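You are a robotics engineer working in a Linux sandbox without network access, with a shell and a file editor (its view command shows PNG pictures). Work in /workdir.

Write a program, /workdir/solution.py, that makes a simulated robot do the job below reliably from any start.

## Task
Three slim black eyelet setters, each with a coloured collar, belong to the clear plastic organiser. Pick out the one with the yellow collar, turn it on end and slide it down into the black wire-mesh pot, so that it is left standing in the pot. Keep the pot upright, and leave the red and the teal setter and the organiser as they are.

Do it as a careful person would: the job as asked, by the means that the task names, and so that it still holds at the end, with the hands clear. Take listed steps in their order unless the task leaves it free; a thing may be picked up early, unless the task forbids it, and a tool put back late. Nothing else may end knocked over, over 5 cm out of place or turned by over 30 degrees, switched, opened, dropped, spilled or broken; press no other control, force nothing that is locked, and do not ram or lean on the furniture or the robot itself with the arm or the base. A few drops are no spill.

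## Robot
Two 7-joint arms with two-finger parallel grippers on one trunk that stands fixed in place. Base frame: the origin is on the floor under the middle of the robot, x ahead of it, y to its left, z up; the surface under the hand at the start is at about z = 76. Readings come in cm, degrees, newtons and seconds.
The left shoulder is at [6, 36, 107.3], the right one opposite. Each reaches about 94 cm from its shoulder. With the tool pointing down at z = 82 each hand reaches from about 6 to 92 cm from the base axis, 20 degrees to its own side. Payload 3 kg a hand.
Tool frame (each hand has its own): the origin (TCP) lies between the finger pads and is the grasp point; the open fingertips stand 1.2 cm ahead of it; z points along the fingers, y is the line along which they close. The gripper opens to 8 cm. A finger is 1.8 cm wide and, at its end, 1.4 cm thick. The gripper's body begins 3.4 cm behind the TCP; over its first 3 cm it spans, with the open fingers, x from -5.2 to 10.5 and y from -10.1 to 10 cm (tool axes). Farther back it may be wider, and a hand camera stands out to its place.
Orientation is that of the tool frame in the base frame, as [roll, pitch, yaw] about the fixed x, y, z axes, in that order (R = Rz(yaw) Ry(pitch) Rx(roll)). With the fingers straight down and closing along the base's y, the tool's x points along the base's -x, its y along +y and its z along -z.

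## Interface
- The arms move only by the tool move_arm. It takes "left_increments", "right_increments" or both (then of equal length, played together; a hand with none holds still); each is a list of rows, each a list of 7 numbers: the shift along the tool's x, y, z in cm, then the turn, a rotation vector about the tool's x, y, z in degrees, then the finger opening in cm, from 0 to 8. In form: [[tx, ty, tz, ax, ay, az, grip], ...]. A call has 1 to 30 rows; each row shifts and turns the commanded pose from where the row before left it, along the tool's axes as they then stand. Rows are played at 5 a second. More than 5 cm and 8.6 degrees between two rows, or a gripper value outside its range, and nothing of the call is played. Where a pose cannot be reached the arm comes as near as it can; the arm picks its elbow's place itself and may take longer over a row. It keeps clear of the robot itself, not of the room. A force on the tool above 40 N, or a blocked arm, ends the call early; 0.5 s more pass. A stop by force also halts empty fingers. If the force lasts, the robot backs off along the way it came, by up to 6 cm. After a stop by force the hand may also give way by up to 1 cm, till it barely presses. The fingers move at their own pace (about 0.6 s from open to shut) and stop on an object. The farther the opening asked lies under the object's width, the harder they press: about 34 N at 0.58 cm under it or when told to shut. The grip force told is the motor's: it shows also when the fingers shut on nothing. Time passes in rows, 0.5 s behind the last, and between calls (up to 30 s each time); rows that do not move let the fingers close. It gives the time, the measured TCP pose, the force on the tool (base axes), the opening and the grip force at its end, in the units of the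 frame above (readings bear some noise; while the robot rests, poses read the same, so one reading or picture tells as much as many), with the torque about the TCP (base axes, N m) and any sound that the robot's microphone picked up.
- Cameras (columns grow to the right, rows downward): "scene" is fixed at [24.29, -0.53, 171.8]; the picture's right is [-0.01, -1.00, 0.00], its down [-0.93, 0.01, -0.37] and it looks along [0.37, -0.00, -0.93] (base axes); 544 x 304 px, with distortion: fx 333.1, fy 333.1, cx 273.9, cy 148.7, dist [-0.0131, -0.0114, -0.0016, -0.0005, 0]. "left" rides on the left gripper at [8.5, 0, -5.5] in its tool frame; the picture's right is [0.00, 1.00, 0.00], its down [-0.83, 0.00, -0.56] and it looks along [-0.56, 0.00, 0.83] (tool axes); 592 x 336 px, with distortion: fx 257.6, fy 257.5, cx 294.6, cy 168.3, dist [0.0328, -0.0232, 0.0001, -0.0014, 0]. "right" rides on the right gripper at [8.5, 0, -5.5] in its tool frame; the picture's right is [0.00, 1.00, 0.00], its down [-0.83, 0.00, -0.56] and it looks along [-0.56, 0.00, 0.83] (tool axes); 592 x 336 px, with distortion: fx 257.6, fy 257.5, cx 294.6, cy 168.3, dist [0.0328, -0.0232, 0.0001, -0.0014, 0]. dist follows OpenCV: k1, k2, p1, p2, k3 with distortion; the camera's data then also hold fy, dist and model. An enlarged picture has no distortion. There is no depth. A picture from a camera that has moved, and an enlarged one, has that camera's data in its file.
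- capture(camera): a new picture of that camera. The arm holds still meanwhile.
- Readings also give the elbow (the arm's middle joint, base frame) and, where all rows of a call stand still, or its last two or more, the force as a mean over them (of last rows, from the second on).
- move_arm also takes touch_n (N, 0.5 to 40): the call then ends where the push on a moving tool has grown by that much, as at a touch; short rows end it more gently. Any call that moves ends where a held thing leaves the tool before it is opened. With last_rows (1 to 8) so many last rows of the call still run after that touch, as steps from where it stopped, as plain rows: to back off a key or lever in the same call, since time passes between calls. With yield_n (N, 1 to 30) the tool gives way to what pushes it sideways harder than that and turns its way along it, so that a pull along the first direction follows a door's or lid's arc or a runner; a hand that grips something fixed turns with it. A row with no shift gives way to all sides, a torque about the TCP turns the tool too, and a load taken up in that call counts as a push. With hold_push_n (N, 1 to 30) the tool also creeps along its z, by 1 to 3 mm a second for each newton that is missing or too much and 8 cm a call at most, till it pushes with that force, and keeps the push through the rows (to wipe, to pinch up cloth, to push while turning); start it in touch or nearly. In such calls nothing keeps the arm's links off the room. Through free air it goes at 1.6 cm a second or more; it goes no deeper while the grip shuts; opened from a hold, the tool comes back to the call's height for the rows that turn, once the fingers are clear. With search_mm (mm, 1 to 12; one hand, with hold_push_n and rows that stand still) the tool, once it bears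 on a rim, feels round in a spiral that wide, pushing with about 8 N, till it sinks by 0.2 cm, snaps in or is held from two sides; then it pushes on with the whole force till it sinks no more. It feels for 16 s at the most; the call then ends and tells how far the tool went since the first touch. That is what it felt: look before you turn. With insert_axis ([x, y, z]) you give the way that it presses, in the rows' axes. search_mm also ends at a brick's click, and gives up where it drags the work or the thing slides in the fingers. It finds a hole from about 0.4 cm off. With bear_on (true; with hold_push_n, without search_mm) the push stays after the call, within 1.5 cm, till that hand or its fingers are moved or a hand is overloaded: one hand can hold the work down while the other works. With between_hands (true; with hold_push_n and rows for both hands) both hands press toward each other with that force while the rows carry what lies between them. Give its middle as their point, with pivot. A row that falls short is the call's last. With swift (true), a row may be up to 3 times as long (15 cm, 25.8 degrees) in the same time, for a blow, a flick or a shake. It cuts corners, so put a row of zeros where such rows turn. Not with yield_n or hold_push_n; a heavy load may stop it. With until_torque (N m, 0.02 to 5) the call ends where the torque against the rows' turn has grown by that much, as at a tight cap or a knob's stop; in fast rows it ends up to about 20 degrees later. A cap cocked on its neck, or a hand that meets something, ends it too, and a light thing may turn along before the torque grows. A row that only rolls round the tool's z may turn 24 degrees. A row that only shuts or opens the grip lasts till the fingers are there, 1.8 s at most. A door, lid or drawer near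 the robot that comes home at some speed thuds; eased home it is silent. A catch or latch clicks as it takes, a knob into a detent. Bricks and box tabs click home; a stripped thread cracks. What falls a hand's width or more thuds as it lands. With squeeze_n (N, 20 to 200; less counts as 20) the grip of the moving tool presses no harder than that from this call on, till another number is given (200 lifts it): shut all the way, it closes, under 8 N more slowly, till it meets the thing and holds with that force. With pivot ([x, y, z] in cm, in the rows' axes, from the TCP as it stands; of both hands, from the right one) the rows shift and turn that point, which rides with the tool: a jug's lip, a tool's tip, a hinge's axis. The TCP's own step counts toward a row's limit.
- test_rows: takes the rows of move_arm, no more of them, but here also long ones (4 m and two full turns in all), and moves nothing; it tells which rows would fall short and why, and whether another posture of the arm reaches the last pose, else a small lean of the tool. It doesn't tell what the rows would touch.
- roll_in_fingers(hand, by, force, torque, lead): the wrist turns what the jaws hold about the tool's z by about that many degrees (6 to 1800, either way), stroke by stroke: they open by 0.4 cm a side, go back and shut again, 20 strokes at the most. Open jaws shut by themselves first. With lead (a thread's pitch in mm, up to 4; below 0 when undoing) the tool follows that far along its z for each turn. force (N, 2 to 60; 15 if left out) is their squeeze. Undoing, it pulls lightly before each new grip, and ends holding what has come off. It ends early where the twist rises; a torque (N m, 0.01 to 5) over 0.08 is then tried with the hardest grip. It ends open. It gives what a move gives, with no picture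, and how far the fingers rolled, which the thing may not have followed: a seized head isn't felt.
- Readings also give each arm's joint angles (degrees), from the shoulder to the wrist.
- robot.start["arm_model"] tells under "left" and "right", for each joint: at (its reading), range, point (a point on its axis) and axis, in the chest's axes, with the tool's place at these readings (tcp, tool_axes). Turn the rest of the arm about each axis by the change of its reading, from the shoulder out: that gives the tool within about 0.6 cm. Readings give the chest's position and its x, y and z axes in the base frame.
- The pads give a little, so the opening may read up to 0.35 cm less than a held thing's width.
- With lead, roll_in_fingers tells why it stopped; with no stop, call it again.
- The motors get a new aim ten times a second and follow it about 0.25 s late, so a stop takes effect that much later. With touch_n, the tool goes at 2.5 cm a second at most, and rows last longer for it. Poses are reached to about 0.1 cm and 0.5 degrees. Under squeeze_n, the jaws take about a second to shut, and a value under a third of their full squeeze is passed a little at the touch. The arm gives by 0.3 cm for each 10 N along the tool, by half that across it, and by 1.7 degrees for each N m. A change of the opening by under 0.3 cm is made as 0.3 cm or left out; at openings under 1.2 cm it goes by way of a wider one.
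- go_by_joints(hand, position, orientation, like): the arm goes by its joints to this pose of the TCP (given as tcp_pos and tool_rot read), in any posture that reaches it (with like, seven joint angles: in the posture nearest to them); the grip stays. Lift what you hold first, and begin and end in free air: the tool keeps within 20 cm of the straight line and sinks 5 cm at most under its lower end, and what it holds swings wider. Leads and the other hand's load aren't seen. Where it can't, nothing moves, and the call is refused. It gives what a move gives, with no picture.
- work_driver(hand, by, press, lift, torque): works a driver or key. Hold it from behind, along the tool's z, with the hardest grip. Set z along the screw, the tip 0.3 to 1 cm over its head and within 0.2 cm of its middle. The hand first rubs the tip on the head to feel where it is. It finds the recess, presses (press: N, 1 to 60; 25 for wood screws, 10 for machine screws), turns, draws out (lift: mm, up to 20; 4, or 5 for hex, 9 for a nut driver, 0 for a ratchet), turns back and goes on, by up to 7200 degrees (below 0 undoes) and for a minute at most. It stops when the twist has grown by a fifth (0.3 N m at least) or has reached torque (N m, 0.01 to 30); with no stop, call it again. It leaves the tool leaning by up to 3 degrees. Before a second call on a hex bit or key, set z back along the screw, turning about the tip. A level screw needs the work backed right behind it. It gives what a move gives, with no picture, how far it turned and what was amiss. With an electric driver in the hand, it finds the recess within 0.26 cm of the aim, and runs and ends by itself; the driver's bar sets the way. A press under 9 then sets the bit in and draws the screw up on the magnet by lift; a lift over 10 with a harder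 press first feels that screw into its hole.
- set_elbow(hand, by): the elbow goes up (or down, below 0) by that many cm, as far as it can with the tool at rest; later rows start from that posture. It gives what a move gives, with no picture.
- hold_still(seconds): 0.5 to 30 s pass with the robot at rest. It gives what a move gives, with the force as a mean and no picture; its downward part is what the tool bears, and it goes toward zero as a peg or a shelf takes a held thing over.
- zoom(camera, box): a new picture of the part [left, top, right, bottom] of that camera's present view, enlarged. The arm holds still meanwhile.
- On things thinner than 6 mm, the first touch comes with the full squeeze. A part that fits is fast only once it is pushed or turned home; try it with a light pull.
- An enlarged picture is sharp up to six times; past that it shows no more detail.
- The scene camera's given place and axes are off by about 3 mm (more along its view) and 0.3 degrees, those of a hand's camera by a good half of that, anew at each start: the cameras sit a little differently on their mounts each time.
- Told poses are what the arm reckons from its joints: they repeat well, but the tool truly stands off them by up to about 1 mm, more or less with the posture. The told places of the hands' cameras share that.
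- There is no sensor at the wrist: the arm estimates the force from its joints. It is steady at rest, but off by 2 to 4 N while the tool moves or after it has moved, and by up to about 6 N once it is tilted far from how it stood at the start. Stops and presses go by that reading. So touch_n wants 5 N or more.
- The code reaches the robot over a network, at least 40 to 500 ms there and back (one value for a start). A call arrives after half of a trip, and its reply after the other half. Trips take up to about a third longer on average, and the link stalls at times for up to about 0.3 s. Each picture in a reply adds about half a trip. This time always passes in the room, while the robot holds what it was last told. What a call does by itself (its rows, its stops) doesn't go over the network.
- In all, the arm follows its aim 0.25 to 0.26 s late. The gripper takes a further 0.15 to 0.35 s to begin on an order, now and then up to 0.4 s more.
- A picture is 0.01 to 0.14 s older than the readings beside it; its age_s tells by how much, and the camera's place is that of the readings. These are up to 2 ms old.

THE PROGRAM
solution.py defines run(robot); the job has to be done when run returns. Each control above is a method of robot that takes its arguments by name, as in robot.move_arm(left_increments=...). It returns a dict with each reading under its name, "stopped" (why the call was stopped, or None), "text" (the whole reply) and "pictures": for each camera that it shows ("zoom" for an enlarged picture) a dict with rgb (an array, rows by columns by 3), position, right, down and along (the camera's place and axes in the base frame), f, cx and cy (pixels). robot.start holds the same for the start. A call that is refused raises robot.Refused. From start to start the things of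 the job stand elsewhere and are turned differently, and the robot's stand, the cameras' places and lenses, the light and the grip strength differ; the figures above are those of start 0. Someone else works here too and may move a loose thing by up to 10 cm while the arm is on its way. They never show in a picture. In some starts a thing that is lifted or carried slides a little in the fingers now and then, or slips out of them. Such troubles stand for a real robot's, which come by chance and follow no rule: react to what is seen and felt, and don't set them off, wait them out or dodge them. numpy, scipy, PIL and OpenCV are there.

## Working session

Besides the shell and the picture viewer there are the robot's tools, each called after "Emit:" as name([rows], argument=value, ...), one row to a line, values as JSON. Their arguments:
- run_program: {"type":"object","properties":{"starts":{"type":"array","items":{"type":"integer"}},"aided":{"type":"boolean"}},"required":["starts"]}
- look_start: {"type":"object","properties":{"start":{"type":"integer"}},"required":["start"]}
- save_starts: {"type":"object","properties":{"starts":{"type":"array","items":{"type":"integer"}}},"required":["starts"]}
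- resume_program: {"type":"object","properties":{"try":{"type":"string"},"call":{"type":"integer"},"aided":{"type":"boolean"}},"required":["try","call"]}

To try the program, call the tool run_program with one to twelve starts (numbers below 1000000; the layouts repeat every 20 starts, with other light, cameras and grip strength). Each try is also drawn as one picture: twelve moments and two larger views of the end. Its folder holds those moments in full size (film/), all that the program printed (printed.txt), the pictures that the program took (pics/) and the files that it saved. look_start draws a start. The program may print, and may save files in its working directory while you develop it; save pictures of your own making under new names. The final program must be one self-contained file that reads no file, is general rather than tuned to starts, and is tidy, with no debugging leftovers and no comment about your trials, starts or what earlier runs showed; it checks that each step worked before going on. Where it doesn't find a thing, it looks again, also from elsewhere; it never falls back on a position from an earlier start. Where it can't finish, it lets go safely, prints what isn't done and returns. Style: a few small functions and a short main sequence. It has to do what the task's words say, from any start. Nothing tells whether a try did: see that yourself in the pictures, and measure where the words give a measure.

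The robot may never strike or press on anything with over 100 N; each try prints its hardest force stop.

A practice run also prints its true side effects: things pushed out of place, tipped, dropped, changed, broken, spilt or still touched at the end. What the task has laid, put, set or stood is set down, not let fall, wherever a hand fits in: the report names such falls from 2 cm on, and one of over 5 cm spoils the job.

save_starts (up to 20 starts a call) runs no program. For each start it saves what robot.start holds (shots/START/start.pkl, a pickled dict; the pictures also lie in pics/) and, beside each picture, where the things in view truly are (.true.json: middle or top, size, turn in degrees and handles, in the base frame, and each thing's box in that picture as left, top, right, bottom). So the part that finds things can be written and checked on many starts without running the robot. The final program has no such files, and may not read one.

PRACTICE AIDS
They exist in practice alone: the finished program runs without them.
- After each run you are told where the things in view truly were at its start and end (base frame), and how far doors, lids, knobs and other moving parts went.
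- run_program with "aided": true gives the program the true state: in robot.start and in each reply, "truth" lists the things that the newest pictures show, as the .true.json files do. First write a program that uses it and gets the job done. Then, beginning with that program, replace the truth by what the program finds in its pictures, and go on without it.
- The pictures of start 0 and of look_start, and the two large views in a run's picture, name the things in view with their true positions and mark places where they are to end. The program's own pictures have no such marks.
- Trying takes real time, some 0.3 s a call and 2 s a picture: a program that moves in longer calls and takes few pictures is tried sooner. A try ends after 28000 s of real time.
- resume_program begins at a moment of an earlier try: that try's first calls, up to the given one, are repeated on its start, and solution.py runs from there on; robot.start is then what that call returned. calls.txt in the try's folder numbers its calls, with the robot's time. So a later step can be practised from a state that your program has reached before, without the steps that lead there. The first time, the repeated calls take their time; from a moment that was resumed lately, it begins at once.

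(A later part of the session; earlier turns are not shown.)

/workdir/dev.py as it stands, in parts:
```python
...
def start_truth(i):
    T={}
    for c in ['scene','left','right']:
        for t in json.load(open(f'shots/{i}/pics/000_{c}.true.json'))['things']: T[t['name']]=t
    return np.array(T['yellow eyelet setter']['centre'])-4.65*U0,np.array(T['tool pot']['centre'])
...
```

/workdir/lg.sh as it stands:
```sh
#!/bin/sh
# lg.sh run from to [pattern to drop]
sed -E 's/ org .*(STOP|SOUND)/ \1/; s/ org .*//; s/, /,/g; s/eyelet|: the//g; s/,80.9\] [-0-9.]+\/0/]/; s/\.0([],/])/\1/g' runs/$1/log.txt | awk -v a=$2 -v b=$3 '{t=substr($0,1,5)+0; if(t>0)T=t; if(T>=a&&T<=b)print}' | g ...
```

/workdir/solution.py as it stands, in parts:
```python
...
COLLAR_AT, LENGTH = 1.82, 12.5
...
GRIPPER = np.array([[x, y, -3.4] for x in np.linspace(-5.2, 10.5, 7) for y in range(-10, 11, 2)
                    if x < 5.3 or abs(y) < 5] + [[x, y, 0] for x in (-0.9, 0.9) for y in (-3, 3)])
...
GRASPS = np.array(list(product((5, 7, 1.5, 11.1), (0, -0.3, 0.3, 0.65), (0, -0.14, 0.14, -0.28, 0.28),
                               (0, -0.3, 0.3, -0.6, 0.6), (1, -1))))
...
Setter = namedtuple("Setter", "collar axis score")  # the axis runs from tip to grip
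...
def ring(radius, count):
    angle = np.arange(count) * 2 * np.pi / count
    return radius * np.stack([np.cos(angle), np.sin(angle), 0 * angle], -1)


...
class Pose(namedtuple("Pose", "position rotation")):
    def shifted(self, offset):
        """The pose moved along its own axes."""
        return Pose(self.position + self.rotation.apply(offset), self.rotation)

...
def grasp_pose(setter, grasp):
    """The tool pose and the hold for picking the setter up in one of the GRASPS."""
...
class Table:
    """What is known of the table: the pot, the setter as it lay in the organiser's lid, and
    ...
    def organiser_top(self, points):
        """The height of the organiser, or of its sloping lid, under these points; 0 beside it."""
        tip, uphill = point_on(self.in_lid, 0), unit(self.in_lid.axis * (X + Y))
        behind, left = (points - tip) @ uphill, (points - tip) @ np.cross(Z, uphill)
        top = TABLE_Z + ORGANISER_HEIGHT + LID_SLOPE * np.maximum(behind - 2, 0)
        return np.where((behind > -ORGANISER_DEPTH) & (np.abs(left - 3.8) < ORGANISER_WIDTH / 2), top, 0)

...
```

Emit:
run_program(starts=[7,25,27,28,29,30,31,32,33,34,35,36], aided=true)

```text
start 7: the program ran to its end; ended at 818 s after 492 calls; force stops 0; side effects: none; picture: runs/014_start7/film.png
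truly, at the start (base frame, cm): yellow eyelet setter middle [81.5, 1.2, 84.0], turned -90.0 degrees; tool pot middle [49.5, -12.0, 80.9], turned 61.0 degrees; torn envelope middle [64.7, 16.0, 78.2], turned -90.0 degrees; gem jar lid middle [62.9, 10.3, 78.2], turned -90.0 degrees; green button middle [64.9, 18.2, 77.4], turned -70.0 degrees; maroon button middle [66.0, 18.2, 77.4], turned -70.0 degrees; purple gem jar middle [64.2, 10.3, 78.2], turned -90.0 degrees; black button middle [67.1, 18.2, 77.3], turned -70.0 degrees; brad box middle [64.9, 16.2, 76.7], turned -90.0 degrees; topaz gem jar middle [66.2, 10.3, 78.2], turned -90.0 degrees; amber gem jar middle [68.2, 10.3, 78.2], turned -90.0 degrees; mauve gem jar middle [70.2, 10.3, 78.2], turned -90.0 degrees; letter charm middle [63.3, 6.6, 76.3], turned -90.0 degrees; seed bead bag middle [73.4, 16.2, 78.8], turned -90.0 degrees; rose gem jar middle [72.2, 10.3, 78.2], turned -90.0 degrees; leaf charm packet middle [72.5, 16.1, 76.8], turned -90.0 degrees
truly, at the end (base frame, cm): yellow eyelet setter middle [54.1, -6.3, 76.7], turned 75.0 degrees; tool pot middle [49.5, -12.1, 80.9], turned 61.0 degrees; press lever middle [75.1, 54.0, 90.2], turned to -48.0 degrees (shut -48.0, open 1.0); setting mat middle [68.0, -28.5, 76.1], turned -88.0 degrees; eyelet dish middle [70.0, -48.0, 77.2], turned -90.0 degrees; grey button middle [64.1, 18.4, 77.3], turned -70.0 degrees; brass button middle [63.6, 17.5, 77.4], turned -70.0 degrees; green button middle [64.9, 18.2, 77.4], turned -70.0 degrees; torn envelope middle [64.7, 16.0, 78.2], turned -90.0 degrees; maroon button middle [66.0, 18.2, 77.4], turned -70.0 degrees
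truly, parts that move: press lever turns from -48 (shut) to 1 (open) degrees: -48 at the start, -48 to -48 on the way, -48 at the end; yellow setter grip slides from 0 (shut) to 40 (open) mm: -0 at the start, -0 to 0.1 on the way, -0 at the end; organiser lid turns from 0 (shut) to 144 (open) degrees: 144.1 at the start, 144.1 to 144.2 on the way, 144.2 at the end; teal setter grip slides from 0 (shut) to 40 (open) mm: -0 at the start, -0 to -0 on the way, -0 at the end; red setter grip slides from 0 (shut) to 40 (open) mm: -0 at the start, -0 to -0 on the way, -0 at the end
Looking afresh: forced drop
Looking afresh: the fingers could not get at the setter
Looking afresh: the fingers could not get at the setter
Looking afresh: the fingers could not get at the setter
Looking afresh: the fingers could not get at the setter
Looking afresh: the fingers could not get at the setter
Looking afresh: the fingers could not get at the setter
Looking afresh: the fingers could not get at the setter
Looking afresh: the fingers could not get at the setter
Looking afresh: the fingers could not get at the setter
Not done: the yellow setter was not seen standing in the pot.

start 25: the program ran to its end; ended at 119 s after 65 calls; force stops 0; side effects: none; picture: runs/014_start25/film.png
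truly, at the start (base frame, cm): yellow eyelet setter middle [81.5, 11.2, 84.0], turned -90.0 degrees; tool pot middle [52.8, -1.1, 80.9], turned 13.0 degrees; gem jar lid middle [62.9, 20.3, 78.2], turned -90.0 degrees; torn envelope middle [64.7, 26.0, 78.2], turned -90.0 degrees; purple gem jar middle [64.2, 20.3, 78.2], turned -90.0 degrees; maroon button middle [66.0, 28.1, 77.4], turned -70.0 degrees; brad box middle [65.0, 26.2, 76.7], turned -90.0 degrees; topaz gem jar middle [66.2, 20.3, 78.2], turned -90.0 degrees; letter charm middle [63.3, 16.6, 76.3], turned -90.0 degrees; amber gem jar middle [68.2, 20.3, 78.2], turned -90.0 degrees; ribbon slide middle [65.7, 14.8, 76.3], turned -90.0 degrees; mauve gem jar middle [70.2, 20.3, 78.2], turned -90.0 degrees; setting mat middle [68.0, -18.5, 76.1], turned -89.0 degrees; bead organiser middle [70.1, 15.0, 78.7], turned -90.0 degrees; gold star snap box middle [65.7, 9.5, 77.3], turned -91.0 degrees; rose gem jar middle [72.2, 20.3, 78.2], turned -90.0 degrees
truly, at the end (base frame, cm): yellow eyelet setter middle [54.8, -0.8, 81.0], turned 177.0 degrees; tool pot middle [52.8, -1.1, 80.9], turned 13.0 degrees; torn envelope middle [64.7, 26.0, 78.2], turned -90.0 degrees; maroon button middle [66.0, 28.1, 77.4], turned -70.0 degrees; black eyelet middle [68.4, -38.4, 77.0], turned -90.0 degrees; brad box middle [64.9, 26.2, 76.7], turned -90.0 degrees; gem jar lid middle [62.9, 20.3, 78.2], turned -90.0 degrees; eyelet dish middle [70.0, -38.0, 77.2], turned -90.0 degrees; purple gem jar middle [64.2, 20.3, 78.2], turned -90.0 degrees; nickel eyelet middle [70.3, -36.8, 77.0], turned -90.0 degrees; brass eyelet middle [70.7, -39.5, 77.0], turned -90.0 degrees; copper eyelet middle [71.7, -37.8, 77.0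], turned -90.0 degrees; topaz gem jar middle [66.2, 20.3, 78.2], turned -90.0 degrees; bead scale tare button middle [61.4, -66.5, 77.9], slid to -0.0 (shut 0.0, open 0.2); letter charm middle [63.3, 16.6, 76.3], turned -90.0 degrees; amber gem jar middle [68.2, 20.3, 78.2], turned -90.0 degrees
truly, parts that move: yellow setter grip slides from 0 (shut) to 40 (open) mm: -0 at the start, -0 to -0 on the way, -0 at the end; organiser lid turns from 0 (shut) to 144 (open) degrees: 144.1 at the start, 144.1 to 144.2 on the way, 144.2 at the end; teal setter grip slides from 0 (shut) to 40 (open) mm: -0 at the start, -0 to -0 on the way, -0 at the end; red setter grip slides from 0 (shut) to 40 (open) mm: -0 at the start, -0 to -0 on the way, -0 at the end; bead scale tare button slides from 0 (shut) to 2 (open) mm: -0 at the start, -0 to -0 on the way, -0 at the end
Done.

start 27: the program ran to its end; ended at 97 s after 64 calls; force stops 0; side effects: none; picture: runs/014_start27/film.png
truly, at the start (base frame, cm): yellow eyelet setter middle [81.5, 1.2, 84.0], turned -90.0 degrees; tool pot middle [49.5, -12.0, 80.9], turned 61.0 degrees; red eyelet setter middle [82.4, 15.9, 84.2], turned -90.0 degrees; teal setter grip middle [80.5, 11.5, 83.3], slid to -0.0 (shut 0.0, open 4.0); torn envelope middle [64.7, 16.0, 78.2], turned -90.0 degrees; teal eyelet setter middle [84.3, 12.4, 85.8], turned 99.0 degrees; red setter grip middle [86.0, 15.9, 86.8], slid to -0.0 (shut 0.0, open 4.0); gem jar lid middle [62.9, 10.3, 78.2], turned -90.0 degrees; purple gem jar middle [64.2, 10.3, 78.2], turned -90.0 degrees; topaz gem jar middle [66.2, 10.3, 78.2], turned -90.0 degrees; maroon button middle [66.0, 18.2, 77.4], turned -70.0 degrees; green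 button middle [64.9, 18.2, 77.4], turned -70.0 degrees; amber gem jar middle [68.2, 10.3, 78.2], turned -90.0 degrees; black button middle [67.1, 18.2, 77.3], turned -70.0 degrees; mauve gem jar middle [70.2, 10.3, 78.2], turned -90.0 degrees; brad box middle [64.9, 16.2, 76.7], turned -90.0 degrees
truly, at the end (base frame, cm): yellow eyelet setter middle [51.3, -12.0, 81.0], turned -180.0 degrees; tool pot middle [49.5, -12.0, 80.9], turned 61.0 degrees; yellow setter grip middle [52.4, -11.9, 85.3], slid to -0.0 (shut 0.0, open 4.0); setting mat middle [68.0, -28.5, 76.1], turned -88.0 degrees; eyelet dish middle [70.0, -48.0, 77.2], turned -90.0 degrees; torn envelope middle [64.7, 16.0, 78.2], turned -90.0 degrees
truly, parts that move: teal setter grip slides from 0 (shut) to 40 (open) mm: -0 at the start, -0 to -0 on the way, -0 at the end; red setter grip slides from 0 (shut) to 40 (open) mm: -0 at the start, -0 to -0 on the way, -0 at the end; press lever turns from -48 (shut) to 1 (open) degrees: -48 at the start, -48 to -48 on the way, -48 at the end; yellow setter grip slides from 0 (shut) to 40 (open) mm: -0 at the start, -0 to 0.1 on the way, -0 at the end; organiser lid turns from 0 (shut) to 144 (open) degrees: 144.1 at the start, 144.1 to 144.3 on the way, 144.3 at the end
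Done.

start 28: the program ran to its end; ended at 114 s after 64 calls; force stops 0; side effects: none; picture: runs/014_start28/film.png
truly, at the start (base frame, cm): yellow eyelet setter middle [81.5, 1.2, 84.0], turned -90.0 degrees; tool pot middle [43.1, -13.8, 80.9], turned 76.0 degrees; setting mat middle [68.0, -28.5, 76.1], turned -88.0 degrees; red setter grip middle [86.0, 15.9, 86.8], slid to -0.0 (shut 0.0, open 4.0); red eyelet setter middle [82.4, 15.9, 84.2], turned -90.0 degrees; teal eyelet setter middle [84.3, 12.4, 85.8], turned 99.0 degrees; teal setter grip middle [80.5, 11.5, 83.3], slid to -0.0 (shut 0.0, open 4.0); torn envelope middle [64.7, 16.0, 78.2], turned -90.0 degrees; eyelet pot lid middle [64.9, -6.1, 78.8], turned -90.0 degrees; maroon button middle [66.0, 18.2, 77.4], turned -70.0 degrees; black button middle [67.1, 18.2, 77.3], turned -70.0 degrees; green button middle [64.9, 18.2, 77.4], turned -70.0 degrees; seed bead bag middle [73.4, 16.2, 78.8], turned -90.0 degrees; organiser lid middle [85.1, 4.9, 85.4], turned to 144.1 degrees (shut 0.0, open 144.0); topaz gem jar middle [66.2, 10.3, 78.2], turned -90.0 degrees; amber gem jar middle [68.2, 10.3, 78.2], turned -90.0 degrees
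truly, at the end (base frame, cm): yellow eyelet setter middle [45.1, -13.9, 81.0], turned -180.0 degrees; tool pot middle [43.1, -13.8, 80.9], turned 76.0 degrees; yellow setter grip middle [46.0, -14.0, 85.4], slid to -0.0 (shut 0.0, open 4.0); eyelet dish middle [70.0, -48.0, 77.2], turned -90.0 degrees; setting mat middle [68.0, -28.5, 76.1], turned -88.0 degrees; torn envelope middle [64.7, 16.0, 78.2], turned -90.0 degrees
truly, parts that move: red setter grip slides from 0 (shut) to 40 (open) mm: -0 at the start, -0 to -0 on the way, -0 at the end; teal setter grip slides from 0 (shut) to 40 (open) mm: -0 at the start, -0 to -0 on the way, -0 at the end; organiser lid turns from 0 (shut) to 144 (open) degrees: 144.1 at the start, 144.1 to 144.2 on the way, 144.2 at the end; press lever turns from -48 (shut) to 1 (open) degrees: -48 at the start, -48 to -48 on the way, -48 at the end; yellow setter grip slides from 0 (shut) to 40 (open) mm: -0 at the start, -0 to 0.2 on the way, -0 at the end
Done.

start 29: the program ran to its end; ended at 96 s after 64 calls; force stops 0; side effects: none; picture: runs/014_start29/film.png
truly, at the start (base frame, cm): yellow eyelet setter middle [81.5, 6.2, 84.0], turned -90.0 degrees; tool pot middle [43.4, -13.8, 80.9], turned 162.0 degrees; gem jar lid middle [62.9, 15.3, 78.2], turned -90.0 degrees; torn envelope middle [64.7, 21.0, 78.2], turned -90.0 degrees; purple gem jar middle [64.2, 15.3, 78.2], turned -90.0 degrees; topaz gem jar middle [66.2, 15.3, 78.2], turned -90.0 degrees; green button middle [64.9, 23.2, 77.4], turned -70.0 degrees; amber gem jar middle [68.2, 15.3, 78.2], turned -90.0 degrees; maroon button middle [66.0, 23.1, 77.4], turned -70.0 degrees; brad box middle [65.0, 21.2, 76.7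], turned -90.0 degrees; mauve gem jar middle [70.2, 15.3, 78.2], turned -90.0 degrees; teal setter grip middle [80.5, 16.5, 83.3], slid to -0.0 (shut 0.0, open 4.0); red eyelet setter middle [82.4, 20.8, 84.2], turned -90.0 degrees; rose gem jar middle [72.2, 15.3, 78.2], turned -90.0 degrees; letter charm middle [63.3, 11.6, 76.3], turned -90.0 degrees; seed bead bag middle [73.4, 21.2, 78.8], turned -90.0 degrees
truly, at the end (base frame, cm): yellow eyelet setter middle [45.2, -13.5, 81.0], turned 176.0 degrees; tool pot middle [43.4, -13.8, 80.9], turned 162.0 degrees; yellow setter grip middle [46.2, -13.2, 85.3], slid to -0.0 (shut 0.0, open 4.0); torn envelope middle [64.7, 21.0, 78.2], turned -90.0 degrees; eyelet dish middle [70.0, -43.0, 77.2], turned -90.0 degrees; gem jar lid middle [62.8, 15.3, 78.2], turned -90.0 degrees; setting mat middle [68.0, -23.5, 76.1], turned -89.0 degrees; purple gem jar middle [64.2, 15.3, 78.2], turned -90.0 degrees
truly, parts that move: teal setter grip slides from 0 (shut) to 40 (open) mm: -0 at the start, -0 to -0 on the way, -0 at the end; press lever turns from -48 (shut) to 1 (open) degrees: -48 at the start, -48 to -48 on the way, -48 at the end; yellow setter grip slides from 0 (shut) to 40 (open) mm: -0 at the start, -0 to 0.1 on the way, -0 at the end; organiser lid turns from 0 (shut) to 144 (open) degrees: 144.1 at the start, 144.1 to 144.7 on the way, 144.7 at the end; red setter grip slides from 0 (shut) to 40 (open) mm: -0 at the start, -0 to -0 on the way, -0 at the end
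Done.

start 30: the program ran to its end; ended at 100 s after 64 calls; force stops 0; side effects: none; picture: runs/014_start30/film.png
truly, at the start (base frame, cm): yellow eyelet setter middle [86.5, 6.2, 84.0], turned -90.0 degrees; tool pot middle [57.7, -12.5, 80.9], turned 96.0 degrees; gem jar lid middle [67.9, 15.3, 78.2], turned -90.0 degrees; torn envelope middle [69.7, 21.0, 78.2], turned -90.0 degrees; purple gem jar middle [69.2, 15.3, 78.2], turned -90.0 degrees; maroon button middle [71.0, 23.1, 77.4], turned -70.0 degrees; brad box middle [70.0, 21.2, 76.7], turned -90.0 degrees; topaz gem jar middle [71.2, 15.3, 78.2], turned -90.0 degrees; letter charm middle [68.3, 11.6, 76.3], turned -90.0 degrees; amber gem jar middle [73.2, 15.3, 78.2], turned -90.0 degrees; ribbon slide middle [70.7, 9.8, 76.3], turned -90.0 degrees; mauve gem jar middle [75.2, 15.3, 78.2], turned -90.0 degrees; gold star snap box middle [70.7, 4.5, 77.3], turned -91.0 degrees; bead organiser middle [75.1, 10.0, 78.7], turned -90.0 degrees; rose gem jar middle [77.2, 15.3, 78.2], turned -90.0 degrees; seed bead bag middle [78.4, 21.2, 78.8], turned -90.0 degrees
truly, at the end (base frame, cm): yellow eyelet setter middle [59.4, -12.5, 81.0], turned -180.0 degrees; tool pot middle [57.7, -12.5, 80.9], turned 96.0 degrees; yellow setter grip middle [60.5, -12.7, 85.3], slid to -0.0 (shut 0.0, open 4.0); torn envelope middle [69.7, 21.0, 78.2], turned -90.0 degrees
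truly, parts that move: yellow setter grip slides from 0 (shut) to 40 (open) mm: -0 at the start, -0 to 0.2 on the way, -0 at the end; organiser lid turns from 0 (shut) to 144 (open) degrees: 144.1 at the start, 144.1 to 144.4 on the way, 144.4 at the end; teal setter grip slides from 0 (shut) to 40 (open) mm: -0 at the start, -0 to -0 on the way, -0 at the end; red setter grip slides from 0 (shut) to 40 (open) mm: -0 at the start, -0 to -0 on the way, -0 at the end
Done.

start 31: the program ran to its end; ended at 1024 s after 584 calls; force stops 0; side effects: none; picture: runs/014_start31/film.png
truly, at the start (base frame, cm): yellow eyelet setter middle [76.5, 1.2, 84.0], turned -90.0 degrees; tool pot middle [48.7, -14.6, 80.9], turned -18.0 degrees; gem jar lid middle [57.9, 10.3, 78.2], turned -90.0 degrees; purple gem jar middle [59.2, 10.3, 78.2], turned -90.0 degrees; topaz gem jar middle [61.2, 10.3, 78.2], turned -90.0 degrees; torn envelope middle [59.7, 16.0, 78.2], turned -90.0 degrees; amber gem jar middle [63.2, 10.3, 78.2], turned -90.0 degrees; green button middle [59.9, 18.2, 77.4], turned -70.0 degrees; letter charm middle [58.3, 6.6, 76.3], turned -90.0 degrees; maroon button middle [61.0, 18.1, 77.4], turned -70.0 degrees; brad box middle [59.9, 16.2, 76.7], turned -90.0 degrees; mauve gem jar middle [65.2, 10.3, 78.2], turned -90.0 degrees; ribbon slide middle [60.7, 4.8, 76.3], turned -90.0 degrees; bead organiser middle [65.1, 5.0, 78.7], turned -90.0 degrees; gold star snap box middle [60.7, -0.5, 77.3], turned -91.0 degrees; rose gem jar middle [67.2, 10.3, 78.2], turned -90.0 degrees
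truly, at the end (base frame, cm): yellow eyelet setter middle [52.9, -9.1, 76.7], turned 53.0 degrees; tool pot middle [48.7, -14.6, 80.9], turned -18.0 degrees; press lever middle [70.1, 54.0, 90.2], turned to -48.0 degrees (shut -48.0, open 1.0); eyelet dish middle [65.0, -48.0, 77.2], turned -90.0 degrees; setting mat middle [63.0, -28.5, 76.1], turned -89.0 degrees; brass button middle [58.5, 17.6, 77.4], turned -71.0 degrees; torn envelope middle [59.6, 16.0, 78.2], turned -91.0 degrees; brad box middle [59.8, 16.3, 76.7], turned -91.0 degrees; embossing press middle [67.7, 54.0, 79.2], turned -90.0 degrees; yellow setter grip middle [56.4, -11.8, 76.7], slid to -0.0 (shut 0.0, open 4.0); gem jar lid middle [57.8, 10.4, 78.2], turned -91.0 degrees
truly, parts that move: press lever turns from -48 (shut) to 1 (open) degrees: -48 at the start, -48 to -48 on the way, -48 at the end; teal setter grip slides from 0 (shut) to 40 (open) mm: -0 at the start, -0 to -0 on the way, -0 at the end; yellow setter grip slides from 0 (shut) to 40 (open) mm: -0 at the start, -0 to 0.1 on the way, -0 at the end; organiser lid turns from 0 (shut) to 144 (open) degrees: 144.1 at the start, 144.1 to 145.8 on the way, 145.8 at the end; red setter grip slides from 0 (shut) to 40 (open) mm: -0 at the start, -0 to -0 on the way, -0 at the end
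Looking afresh: the setter slipped out of the fingers
Looking afresh: the setter slipped out of the fingers
Looking afresh: the setter slipped out of the fingers
Looking afresh: the fingers could not get at the setter
Looking afresh: the fingers could not get at the setter
Looking afresh: the fingers could not get at the setter
Looking afresh: the fingers could not get at the setter
Looking afresh: the fingers could not get at the setter
Looking afresh: the fingers could not get at the setter
Looking afresh: the fingers could not get at the setter
Not done: the yellow setter was not seen standing in the pot.

start 32: the program ran to its end; ended at 457 s after 306 calls; force stops 0; side effects: none; picture: runs/014_start32/film.png
truly, at the start (base frame, cm): yellow eyelet setter middle [76.5, 6.2, 84.0], turned -90.0 degrees; tool pot middle [38.9, -10.2, 80.9], turned -95.0 degrees; red eyelet setter middle [77.4, 20.8, 84.2], turned -90.0 degrees; red setter grip middle [81.0, 20.9, 86.8], slid to -0.0 (shut 0.0, open 4.0); maroon button middle [61.0, 23.1, 77.4], turned -70.0 degrees; torn envelope middle [59.7, 21.0, 78.2], turned -90.0 degrees; teal eyelet setter middle [79.3, 17.3, 85.8], turned 99.0 degrees; brass button middle [58.6, 22.5, 77.4], turned -70.0 degrees; teal setter grip middle [75.5, 16.5, 83.3], slid to -0.0 (shut 0.0, open 4.0); seed bead bag middle [68.4, 21.2, 78.8], turned -90.0 degrees; brad box middle [60.0, 21.2, 76.7], turned -90.0 degrees; setting mat middle [63.0, -23.5, 76.1], turned -89.0 degrees; leaf charm packet middle [67.5, 21.1, 76.8], turned -90.0 degrees; topaz gem jar middle [61.2, 15.3, 78.2], turned -90.0 degrees; purple gem jar middle [59.2, 15.3, 78.2], turned -90.0 degrees; amber gem jar middle [63.2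, 15.3, 78.2], turned -90.0 degrees
truly, at the end (base frame, cm): yellow eyelet setter middle [40.9, -10.2, 81.0], turned -89.0 degrees; tool pot middle [38.9, -10.2, 80.9], turned -95.0 degrees; yellow setter grip middle [41.8, -10.3, 85.4], slid to -0.0 (shut 0.0, open 4.0); eyelet dish middle [65.0, -43.0, 77.2], turned -90.0 degrees; torn envelope middle [59.7, 21.0, 78.2], turned -90.0 degrees; setting mat middle [63.0, -23.5, 76.1], turned -89.0 degrees; purple gem jar middle [59.2, 15.3, 78.2], turned -90.0 degrees; topaz gem jar middle [61.2, 15.3, 78.2], turned -90.0 degrees; amber gem jar middle [63.2, 15.3, 78.2], turned -90.0 degrees; seed bead bag middle [68.4, 21.2, 78.8], turned -90.0 degrees; leaf charm packet middle [67.5, 21.1, 76.8], turned -90.0 degrees
truly, parts that move: red setter grip slides from 0 (shut) to 40 (open) mm: -0 at the start, -0 to -0 on the way, -0 at the end; teal setter grip slides from 0 (shut) to 40 (open) mm: -0 at the start, -0 to -0 on the way, -0 at the end; press lever turns from -48 (shut) to 1 (open) degrees: -48 at the start, -48 to -48 on the way, -48 at the end; yellow setter grip slides from 0 (shut) to 40 (open) mm: -0 at the start, -0 to 0.1 on the way, -0 at the end; organiser lid turns from 0 (shut) to 144 (open) degrees: 144.1 at the start, 144.1 to 144.3 on the way, 144.3 at the end
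Looking afresh: the setter slipped out of the fingers
Looking afresh: the setter is no longer where it was
Looking afresh: the setter slipped out of the fingers
Looking afresh: the setter slipped out of the fingers
Looking afresh: the setter slipped out of the fingers
Done.

start 33: the program ran to its end; ended at 97 s after 61 calls; force stops 0; side effects: none; picture: runs/014_start33/film.png
truly, at the start (base frame, cm): yellow eyelet setter middle [86.5, 6.2, 84.0], turned -90.0 degrees; tool pot middle [50.9, -13.3, 80.9], turned 151.0 degrees; setting mat middle [73.0, -23.5, 76.1], turned -88.0 degrees; eyelet dish middle [75.0, -43.0, 77.2], turned -90.0 degrees; purple gem jar middle [69.2, 15.3, 78.2], turned -90.0 degrees; topaz gem jar middle [71.2, 15.3, 78.2], turned -90.0 degrees; torn envelope middle [69.7, 21.0, 78.2], turned -90.0 degrees; amber gem jar middle [73.2, 15.3, 78.2], turned -90.0 degrees; gold star snap box middle [70.7, 4.5, 77.3], turned -91.0 degrees; brad box middle [69.9, 21.2, 76.7], turned -90.0 degrees; maroon button middle [71.0, 23.2, 77.4], turned -70.0 degrees; ribbon slide middle [70.7, 9.8, 76.3], turned -90.0 degrees; eyelet pot lid middle [69.9, -1.1, 78.8], turned -90.0 degrees; mauve gem jar middle [75.2, 15.3, 78.2], turned -90.0 degrees; bead organiser middle [75.1, 10.0, 78.7], turned -90.0 degrees; rose gem jar middle [77.2, 15.3, 78.2], turned -90.0 degrees
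truly, at the end (base frame, cm): yellow eyelet setter middle [54.1, -13.2, 81.2], turned 172.0 degrees; tool pot middle [51.1, -13.3, 80.9], turned 151.0 degrees; yellow setter grip middle [54.2, -13.1, 85.6], slid to -0.0 (shut 0.0, open 4.0); torn envelope middle [69.7, 21.0, 78.2], turned -90.0 degrees
truly, parts that move: yellow setter grip slides from 0 (shut) to 40 (open) mm: -0 at the start, -0 to -0 on the way, -0 at the end; organiser lid turns from 0 (shut) to 144 (open) degrees: 144.1 at the start, 144.1 to 144.2 on the way, 144.2 at the end; teal setter grip slides from 0 (shut) to 40 (open) mm: -0 at the start, -0 to -0 on the way, -0 at the end; red setter grip slides from 0 (shut) to 40 (open) mm: -0 at the start, -0 to -0 on the way, -0 at the end
Looking afresh: the setter slipped out of the fingers
Done.

start 34: the program ran to its end; ended at 197 s after 128 calls; force stops 0; side effects: none; picture: runs/014_start34/film.png
truly, at the start (base frame, cm): yellow eyelet setter middle [86.5, 1.2, 84.0], turned -90.0 degrees; tool pot middle [48.7, -20.6, 80.9], turned 165.0 degrees; gem jar lid middle [67.9, 10.3, 78.2], turned -90.0 degrees; purple gem jar middle [69.2, 10.3, 78.2], turned -90.0 degrees; torn envelope middle [69.7, 16.0, 78.2], turned -90.0 degrees; topaz gem jar middle [71.2, 10.3, 78.2], turned -90.0 degrees; amber gem jar middle [73.2, 10.3, 78.2], turned -90.0 degrees; green button middle [69.9, 18.2, 77.4], turned -70.0 degrees; teal setter grip middle [85.5, 11.5, 83.3], slid to -0.0 (shut 0.0, open 4.0); maroon button middle [71.0, 18.1, 77.4], turned -70.0 degrees; mauve gem jar middle [75.2, 10.3, 78.2], turned -90.0 degrees; teal eyelet setter middle [89.3, 12.3, 85.8], turned 99.0 degrees; brad box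 middle [69.9, 16.2, 76.7], turned -90.0 degrees; red eyelet setter middle [87.4, 15.8, 84.2], turned -90.0 degrees; setting mat middle [73.0, -28.5, 76.1], turned -89.0 degrees; red setter grip middle [91.0, 15.9, 86.8], slid to -0.0 (shut 0.0, open 4.0)
truly, at the end (base frame, cm): yellow eyelet setter middle [50.5, -20.2, 81.0], turned 179.0 degrees; tool pot middle [48.7, -20.6, 80.9], turned 165.0 degrees; yellow setter grip middle [51.5, -19.9, 85.3], slid to -0.0 (shut 0.0, open 4.0)
truly, parts that move: teal setter grip slides from 0 (shut) to 40 (open) mm: -0 at the start, -0 to -0 on the way, -0 at the end; red setter grip slides from 0 (shut) to 40 (open) mm: -0 at the start, -0 to -0 on the way, -0 at the end; yellow setter grip slides from 0 (shut) to 40 (open) mm: -0 at the start, -0 to 0.1 on the way, -0 at the end; organiser lid turns from 0 (shut) to 144 (open) degrees: 144.1 at the start, 144.1 to 144.3 on the way, 144.3 at the end
Done.

start 35: the program ran to its end; ended at 106 s after 65 calls; force stops 0; side effects: none; picture: runs/014_start35/film.png
truly, at the start (base frame, cm): yellow eyelet setter middle [81.5, 11.2, 84.0], turned -90.0 degrees; tool pot middle [38.7, 2.4, 80.9], turned 97.0 degrees; torn envelope middle [64.7, 26.0, 78.2], turned -90.0 degrees; press lever middle [75.1, 64.0, 90.2], turned to -48.0 degrees (shut -48.0, open 1.0); brad box middle [65.0, 26.2, 76.7], turned -90.0 degrees; gem jar lid middle [62.9, 20.3, 78.2], turned -90.0 degrees; red eyelet setter middle [82.4, 25.8, 84.2], turned -90.0 degrees; purple gem jar middle [64.2, 20.3, 78.2], turned -90.0 degrees; topaz gem jar middle [66.2, 20.3, 78.2], turned -90.0 degrees; red setter grip middle [86.0, 25.9, 86.8], slid to -0.0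 (shut 0.0, open 4.0); seed bead bag middle [73.4, 26.2, 78.8], turned -90.0 degrees; amber gem jar middle [68.2, 20.3, 78.2], turned -90.0 degrees; setting mat middle [68.0, -18.5, 76.1], turned -89.0 degrees; teal setter grip middle [80.5, 21.5, 83.3], slid to -0.0 (shut 0.0, open 4.0); teal eyelet setter middle [84.3, 22.3, 85.8], turned 99.0 degrees; leaf charm packet middle [72.5, 26.1, 76.8], turned -90.0 degrees
truly, at the end (base frame, cm): yellow eyelet setter middle [40.5, 2.5, 81.0], turned 179.0 degrees; tool pot middle [38.7, 2.4, 80.9], turned 97.0 degrees; torn envelope middle [64.7, 26.0, 78.2], turned -90.0 degrees; brad box middle [64.9, 26.2, 76.7], turned -90.0 degrees; gem jar lid middle [62.9, 20.3, 78.2], turned -90.0 degrees; eyelet dish middle [70.0, -38.0, 77.2], turned -90.0 degrees; purple gem jar middle [64.2, 20.3, 78.2], turned -90.0 degrees; yellow setter grip middle [41.5, 2.5, 85.3], slid to -0.0 (shut 0.0, open 4.0); topaz gem jar middle [66.2, 20.3, 78.2], turned -90.0 degrees; bead scale tare button middle [61.4, -66.5, 77.9], slid to -0.0 (shut 0.0, open 0.2); amber gem jar middle [68.2, 20.3, 78.2], turned -90.0 degrees
truly, parts that move: press lever turns from -48 (shut) to 1 (open) degrees: -48 at the start, -48 to -48 on the way, -48 at the end; red setter grip slides from 0 (shut) to 40 (open) mm: -0 at the start, -0 to -0 on the way, -0 at the end; teal setter grip slides from 0 (shut) to 40 (open) mm: -0 at the start, -0 to -0 on the way, -0 at the end; yellow setter grip slides from 0 (shut) to 40 (open) mm: -0 at the start, -0 to -0 on the way, -0 at the end; organiser lid turns from 0 (shut) to 144 (open) degrees: 144.1 at the start, 144.1 to 144.5 on the way, 144.5 at the end; bead scale tare button slides from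 0 (shut) to 2 (open) mm: -0 at the start, -0 to -0 on the way, -0 at the end
Done.

start 36: the program ran to its end; ended at 167 s after 96 calls; force stops 0; side effects: none; picture: runs/014_start36/film.png
truly, at the start (base frame, cm): yellow eyelet setter middle [81.5, 6.2, 84.0], turned -90.0 degrees; tool pot middle [41.3, -17.5, 80.9], turned 50.0 degrees; gem jar lid middle [62.9, 15.3, 78.2], turned -90.0 degrees; purple gem jar middle [64.2, 15.3, 78.2], turned -90.0 degrees; topaz gem jar middle [66.2, 15.3, 78.2], turned -90.0 degrees; letter charm middle [63.3, 11.6, 76.3], turned -90.0 degrees; torn envelope middle [64.7, 21.0, 78.2], turned -90.0 degrees; amber gem jar middle [68.2, 15.3, 78.2], turned -90.0 degrees; gold star snap box middle [65.7, 4.5, 77.3], turned -91.0 degrees; ribbon slide middle [65.7, 9.8, 76.3], turned -90.0 degrees; eyelet pot lid middle [64.9, -1.1, 78.8], turned -90.0 degrees; bead organiser middle [70.1, 10.0, 78.7], turned -90.0 degrees; mauve gem jar middle [70.2, 15.3, 78.2], turned -90.0 degrees; green button middle [64.9, 23.2, 77.4], turned -70.0 degrees; brad box middle [65.0, 21.2, 76.7], turned -90.0 degrees; maroon button middle [66.0, 23.1, 77.4], turned -70.0 degrees
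truly, at the end (base frame, cm): yellow eyelet setter middle [43.3, -17.6, 81.0], turned -148.0 degrees; tool pot middle [41.3, -17.5, 80.9], turned 50.0 degrees; yellow setter grip middle [44.2, -17.6, 85.4], slid to -0.0 (shut 0.0, open 4.0); torn envelope middle [64.6, 21.0, 78.2], turned -90.0 degrees; eyelet dish middle [70.0, -43.0, 77.2], turned -90.0 degrees; brad box middle [64.8, 21.2, 76.7], turned -90.0 degrees; press lever middle [75.1, 59.0, 90.2], turned to -48.0 degrees (shut -48.0, open 1.0); setting mat middle [68.0, -23.5, 76.1], turned -89.0 degrees
truly, parts that move: press lever turns from -48 (shut) to 1 (open) degrees: -48 at the start, -48 to -48 on the way, -48 at the end; yellow setter grip slides from 0 (shut) to 40 (open) mm: -0 at the start, -0 to 0.2 on the way, -0 at the end; organiser lid turns from 0 (shut) to 144 (open) degrees: 144.1 at the start, 144.1 to 144.9 on the way, 144.9 at the end; teal setter grip slides from 0 (shut) to 40 (open) mm: -0 at the start, -0 to -0 on the way, -0 at the end; red setter grip slides from 0 (shut) to 40 (open) mm: -0 at the start, -0 to -0 on the way, -0 at the end
Looking afresh: the setter slipped out of the fingers
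Done.
```

```bash
cd /workdir; for s in 31 32 33 34 36; do echo == $s; ./lg.sh 014_start$s 0 520 'zzz' | grep -E 'held thing left|grasp|clear|fingers.* w 0.0|no longer' | sed -E 's/STOP.*//; s/err [0-9. ]+w/w/' | cut -c1-110 | head -24; done; grep -h 'held thing' runs/013_start2[34]/log.txt | cut -c1-110
```

```text
== 31
      clear 263
      grasp [5,0,0,0,1]
 54.0 l move [76.6,1.1,89.9] w 0.0 yell[76.7,0.9,84.1] -73/57 tool[48.7,-14.6] 
      clear 259
      grasp [5,0,0,0,1]
109.1 l move [76.7,0.9,89.9] w 0.0 yell[76.6,1.2,84] -93/58 tool[48.7,-14.6] 
      clear 236
      grasp [5,0,0,0,1]
190.7 r move [48.2,-9.5,100.7] w 0.0 yell[52.5,-9.5,76.7] 52/90 tool[48.7,-14.6] 
      clear 0
      clear 0
      clear 0
== 32
      clear 207
      grasp [5,0,0,0,1]
 48.2 l move [41.9,14.9,95.9] w 0.0 yell[43.5,18,76.7] -179/90 tool[38.9,-10.2] 
      clear 424
      grasp [5,0,0,0,1]
117.1 l fingers [43.8,17.7,77.4] w 0.0 yell[38,10,76.7] 32/90 tool[38.9,-10.2]
      grasp [1.5,0,0,0,1]
      TROUBLE the setter is no longer where it was
      clear 420
      grasp [1.5,0,0,0,1]
201.2 l move [40.4,16.2,93.7] w 0.0 yell[39.7,11.8,76.7] 15/90 tool[38.9,-10.2] 
      clear 456
      grasp [5,0,0,0,1]
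267.7 l move [39.8,11.6,82.3] w 0.0 yell[39.7,12.7,76.7] 12/90 tool[38.9,-10.2] 
      clear 461
      grasp [5,0,0,0,1]
336.9 l move [39.9,12.4,82.3] w 0.0 yell[40.3,13.3,76.7] 102/90 tool[38.9,-10.2] 
      clear 466
      grasp [5,0,0,0,1]
== 33
      clear 261
      grasp [5,0,0,0,1]
 75.8 r move [52.3,-13.4,93.2] w 0.0 yell[54.1,-13.2,81.2] 172/2 tool[51.1,-13.3] 
== 34
      clear 235
      grasp [5,0,0,0,1]
      NOREACH left left hand would fall short: row 3 (row 3 arm is stretched; short by 0.4 cm and 0.0 degrees;
      NOREACH right right hand would fall short: row 5 (row 5 arm is stretched; short by 2.1 cm and 0.0 degree
      grasp [7,0,-0.14,0,1]
      NOREACH left left hand would fall short: row 4 (row 4 arm is stretched; short by 1.3 cm and 0.0 degrees;
      NOREACH right right hand would fall short: row 3,4,5 (row 3 arm is stretched; short by 1.3 cm and 0.0 de
      grasp [5,0.3,0.14,0,1]
      NOREACH left left hand would fall short: row 3,4,5 (row 3 arm is stretched; short by 6.2 cm and 1.0 degr
      NOREACH right right hand would fall short: row 3,4,5 (row 3 arm is stretched; short by 4.0 cm and 1.0 de
      grasp [5,0,0,0,-1]
      clear 480
      grasp [5,0,0,0,1]
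== 36
      clear 167
      grasp [5,0,0,0,1]
 53.9 l move [81.7,6,89.3] w 0.0 yell[81.6,5.9,84.1] -70/57 tool[41.3,-17.5] 
      clear 155
      grasp [5,0,0,0,1]
 49.6 l move [46.3, 6.8, 95.8] err 0.05 2.8 w 0.0 yell[48.6, 9.6, 76.7] 3.0/90 tool[46.5, -18.4, 80.9] 77.0/0 
 66.2 r move [43.9, -23.0, 98.4] err 8.81 0.9 w 0.0 yell[44.2, -22.9, 81.0] -145.0/12 tool[42.2, -23.0, 80.9] 
```

```bash
cd /workdir && cat > t13.py <<'E'
import numpy as np, dev, json
from solution import *
from multiprocessing import Pool
def job(i):
    tip,pot=dev.start_truth(i); T=Table(); T.in_lid=Setter(tip+COLLAR_AT*dev.U0,dev.U0,1); home=np.array([*pot[:2],76.])
    rng=np.random.default_rng(i); out=[]
    while len(out)<12:
        mid=home+[*rng.uniform(-13,13,2),0.7]; a=rng.uniform(0,6.28); ax=np.array([np.cos(a),np.sin(a),0])
        line=mid+np.linspace(-6.25,6.25,26)[:,None]*ax
        d=np.min(np.linalg.norm((line-home)[:,:2],axis=1))
        if not 4.6<d<7 or T.organiser_top(line+.7*X).any(): continue
        s=Setter(mid-(6.25-COLLAR_AT)*ax,ax,1)
        P=np.array([np.vstack([grasp_pose(s,g)[0].shifted(GRIPPER-b*Z).position for b in range(0,13,3)]) for g in GRASPS])
        base=(P[...,2]>np.maximum(76,T.organiser_top(P))+.3).all(1)
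        def free(f): return base&~((np.linalg.norm((P-f)[...,:2],axis=-1)<4.5)&(P[...,2]<76+10.1)).any(1)
        cands=[f for f in home+ring(4.2,16) if not T.organiser_top(f+ring(4.6,16)).any() and f[0]>tip[0]-40 and np.min(np.linalg.norm((line-f)[:,:2],axis=1))>d]
        far=max(cands,key=lambda f:np.linalg.norm(f-mid))
        sets=[(GRASPS[:,3]==0)&(abs(GRASPS[:,2])<.2),GRASPS[:,3]==0,abs(GRASPS[:,3])<.4,GRASPS[:,3]<9]
        F=[free(f) for f in cands]
        out.append([[ (free(home)&m).any(),(free(far)&m).any(),any((f&m).any() for f in F),(base&m).any()] for m in sets])
    return out
R=np.array(sum(Pool(2).map(job,range(20)),[]))
print('rows: plain, no twist, twist .3, all; cols: as is, farthest shift, best shift, no pot'); print(R.mean(0).round(2))
E
time python t13.py
```

```text
rows: plain, no twist, twist .3, all; cols: as is, farthest shift, best shift, no pot
[[0.75 0.9  0.97 1.  ]
 [0.78 0.92 0.99 1.  ]
 [0.85 0.98 1.   1.  ]
 [0.87 0.99 1.   1.  ]]
real	2m0.265s
user	3m43.521s
sys	0m0.647s
```

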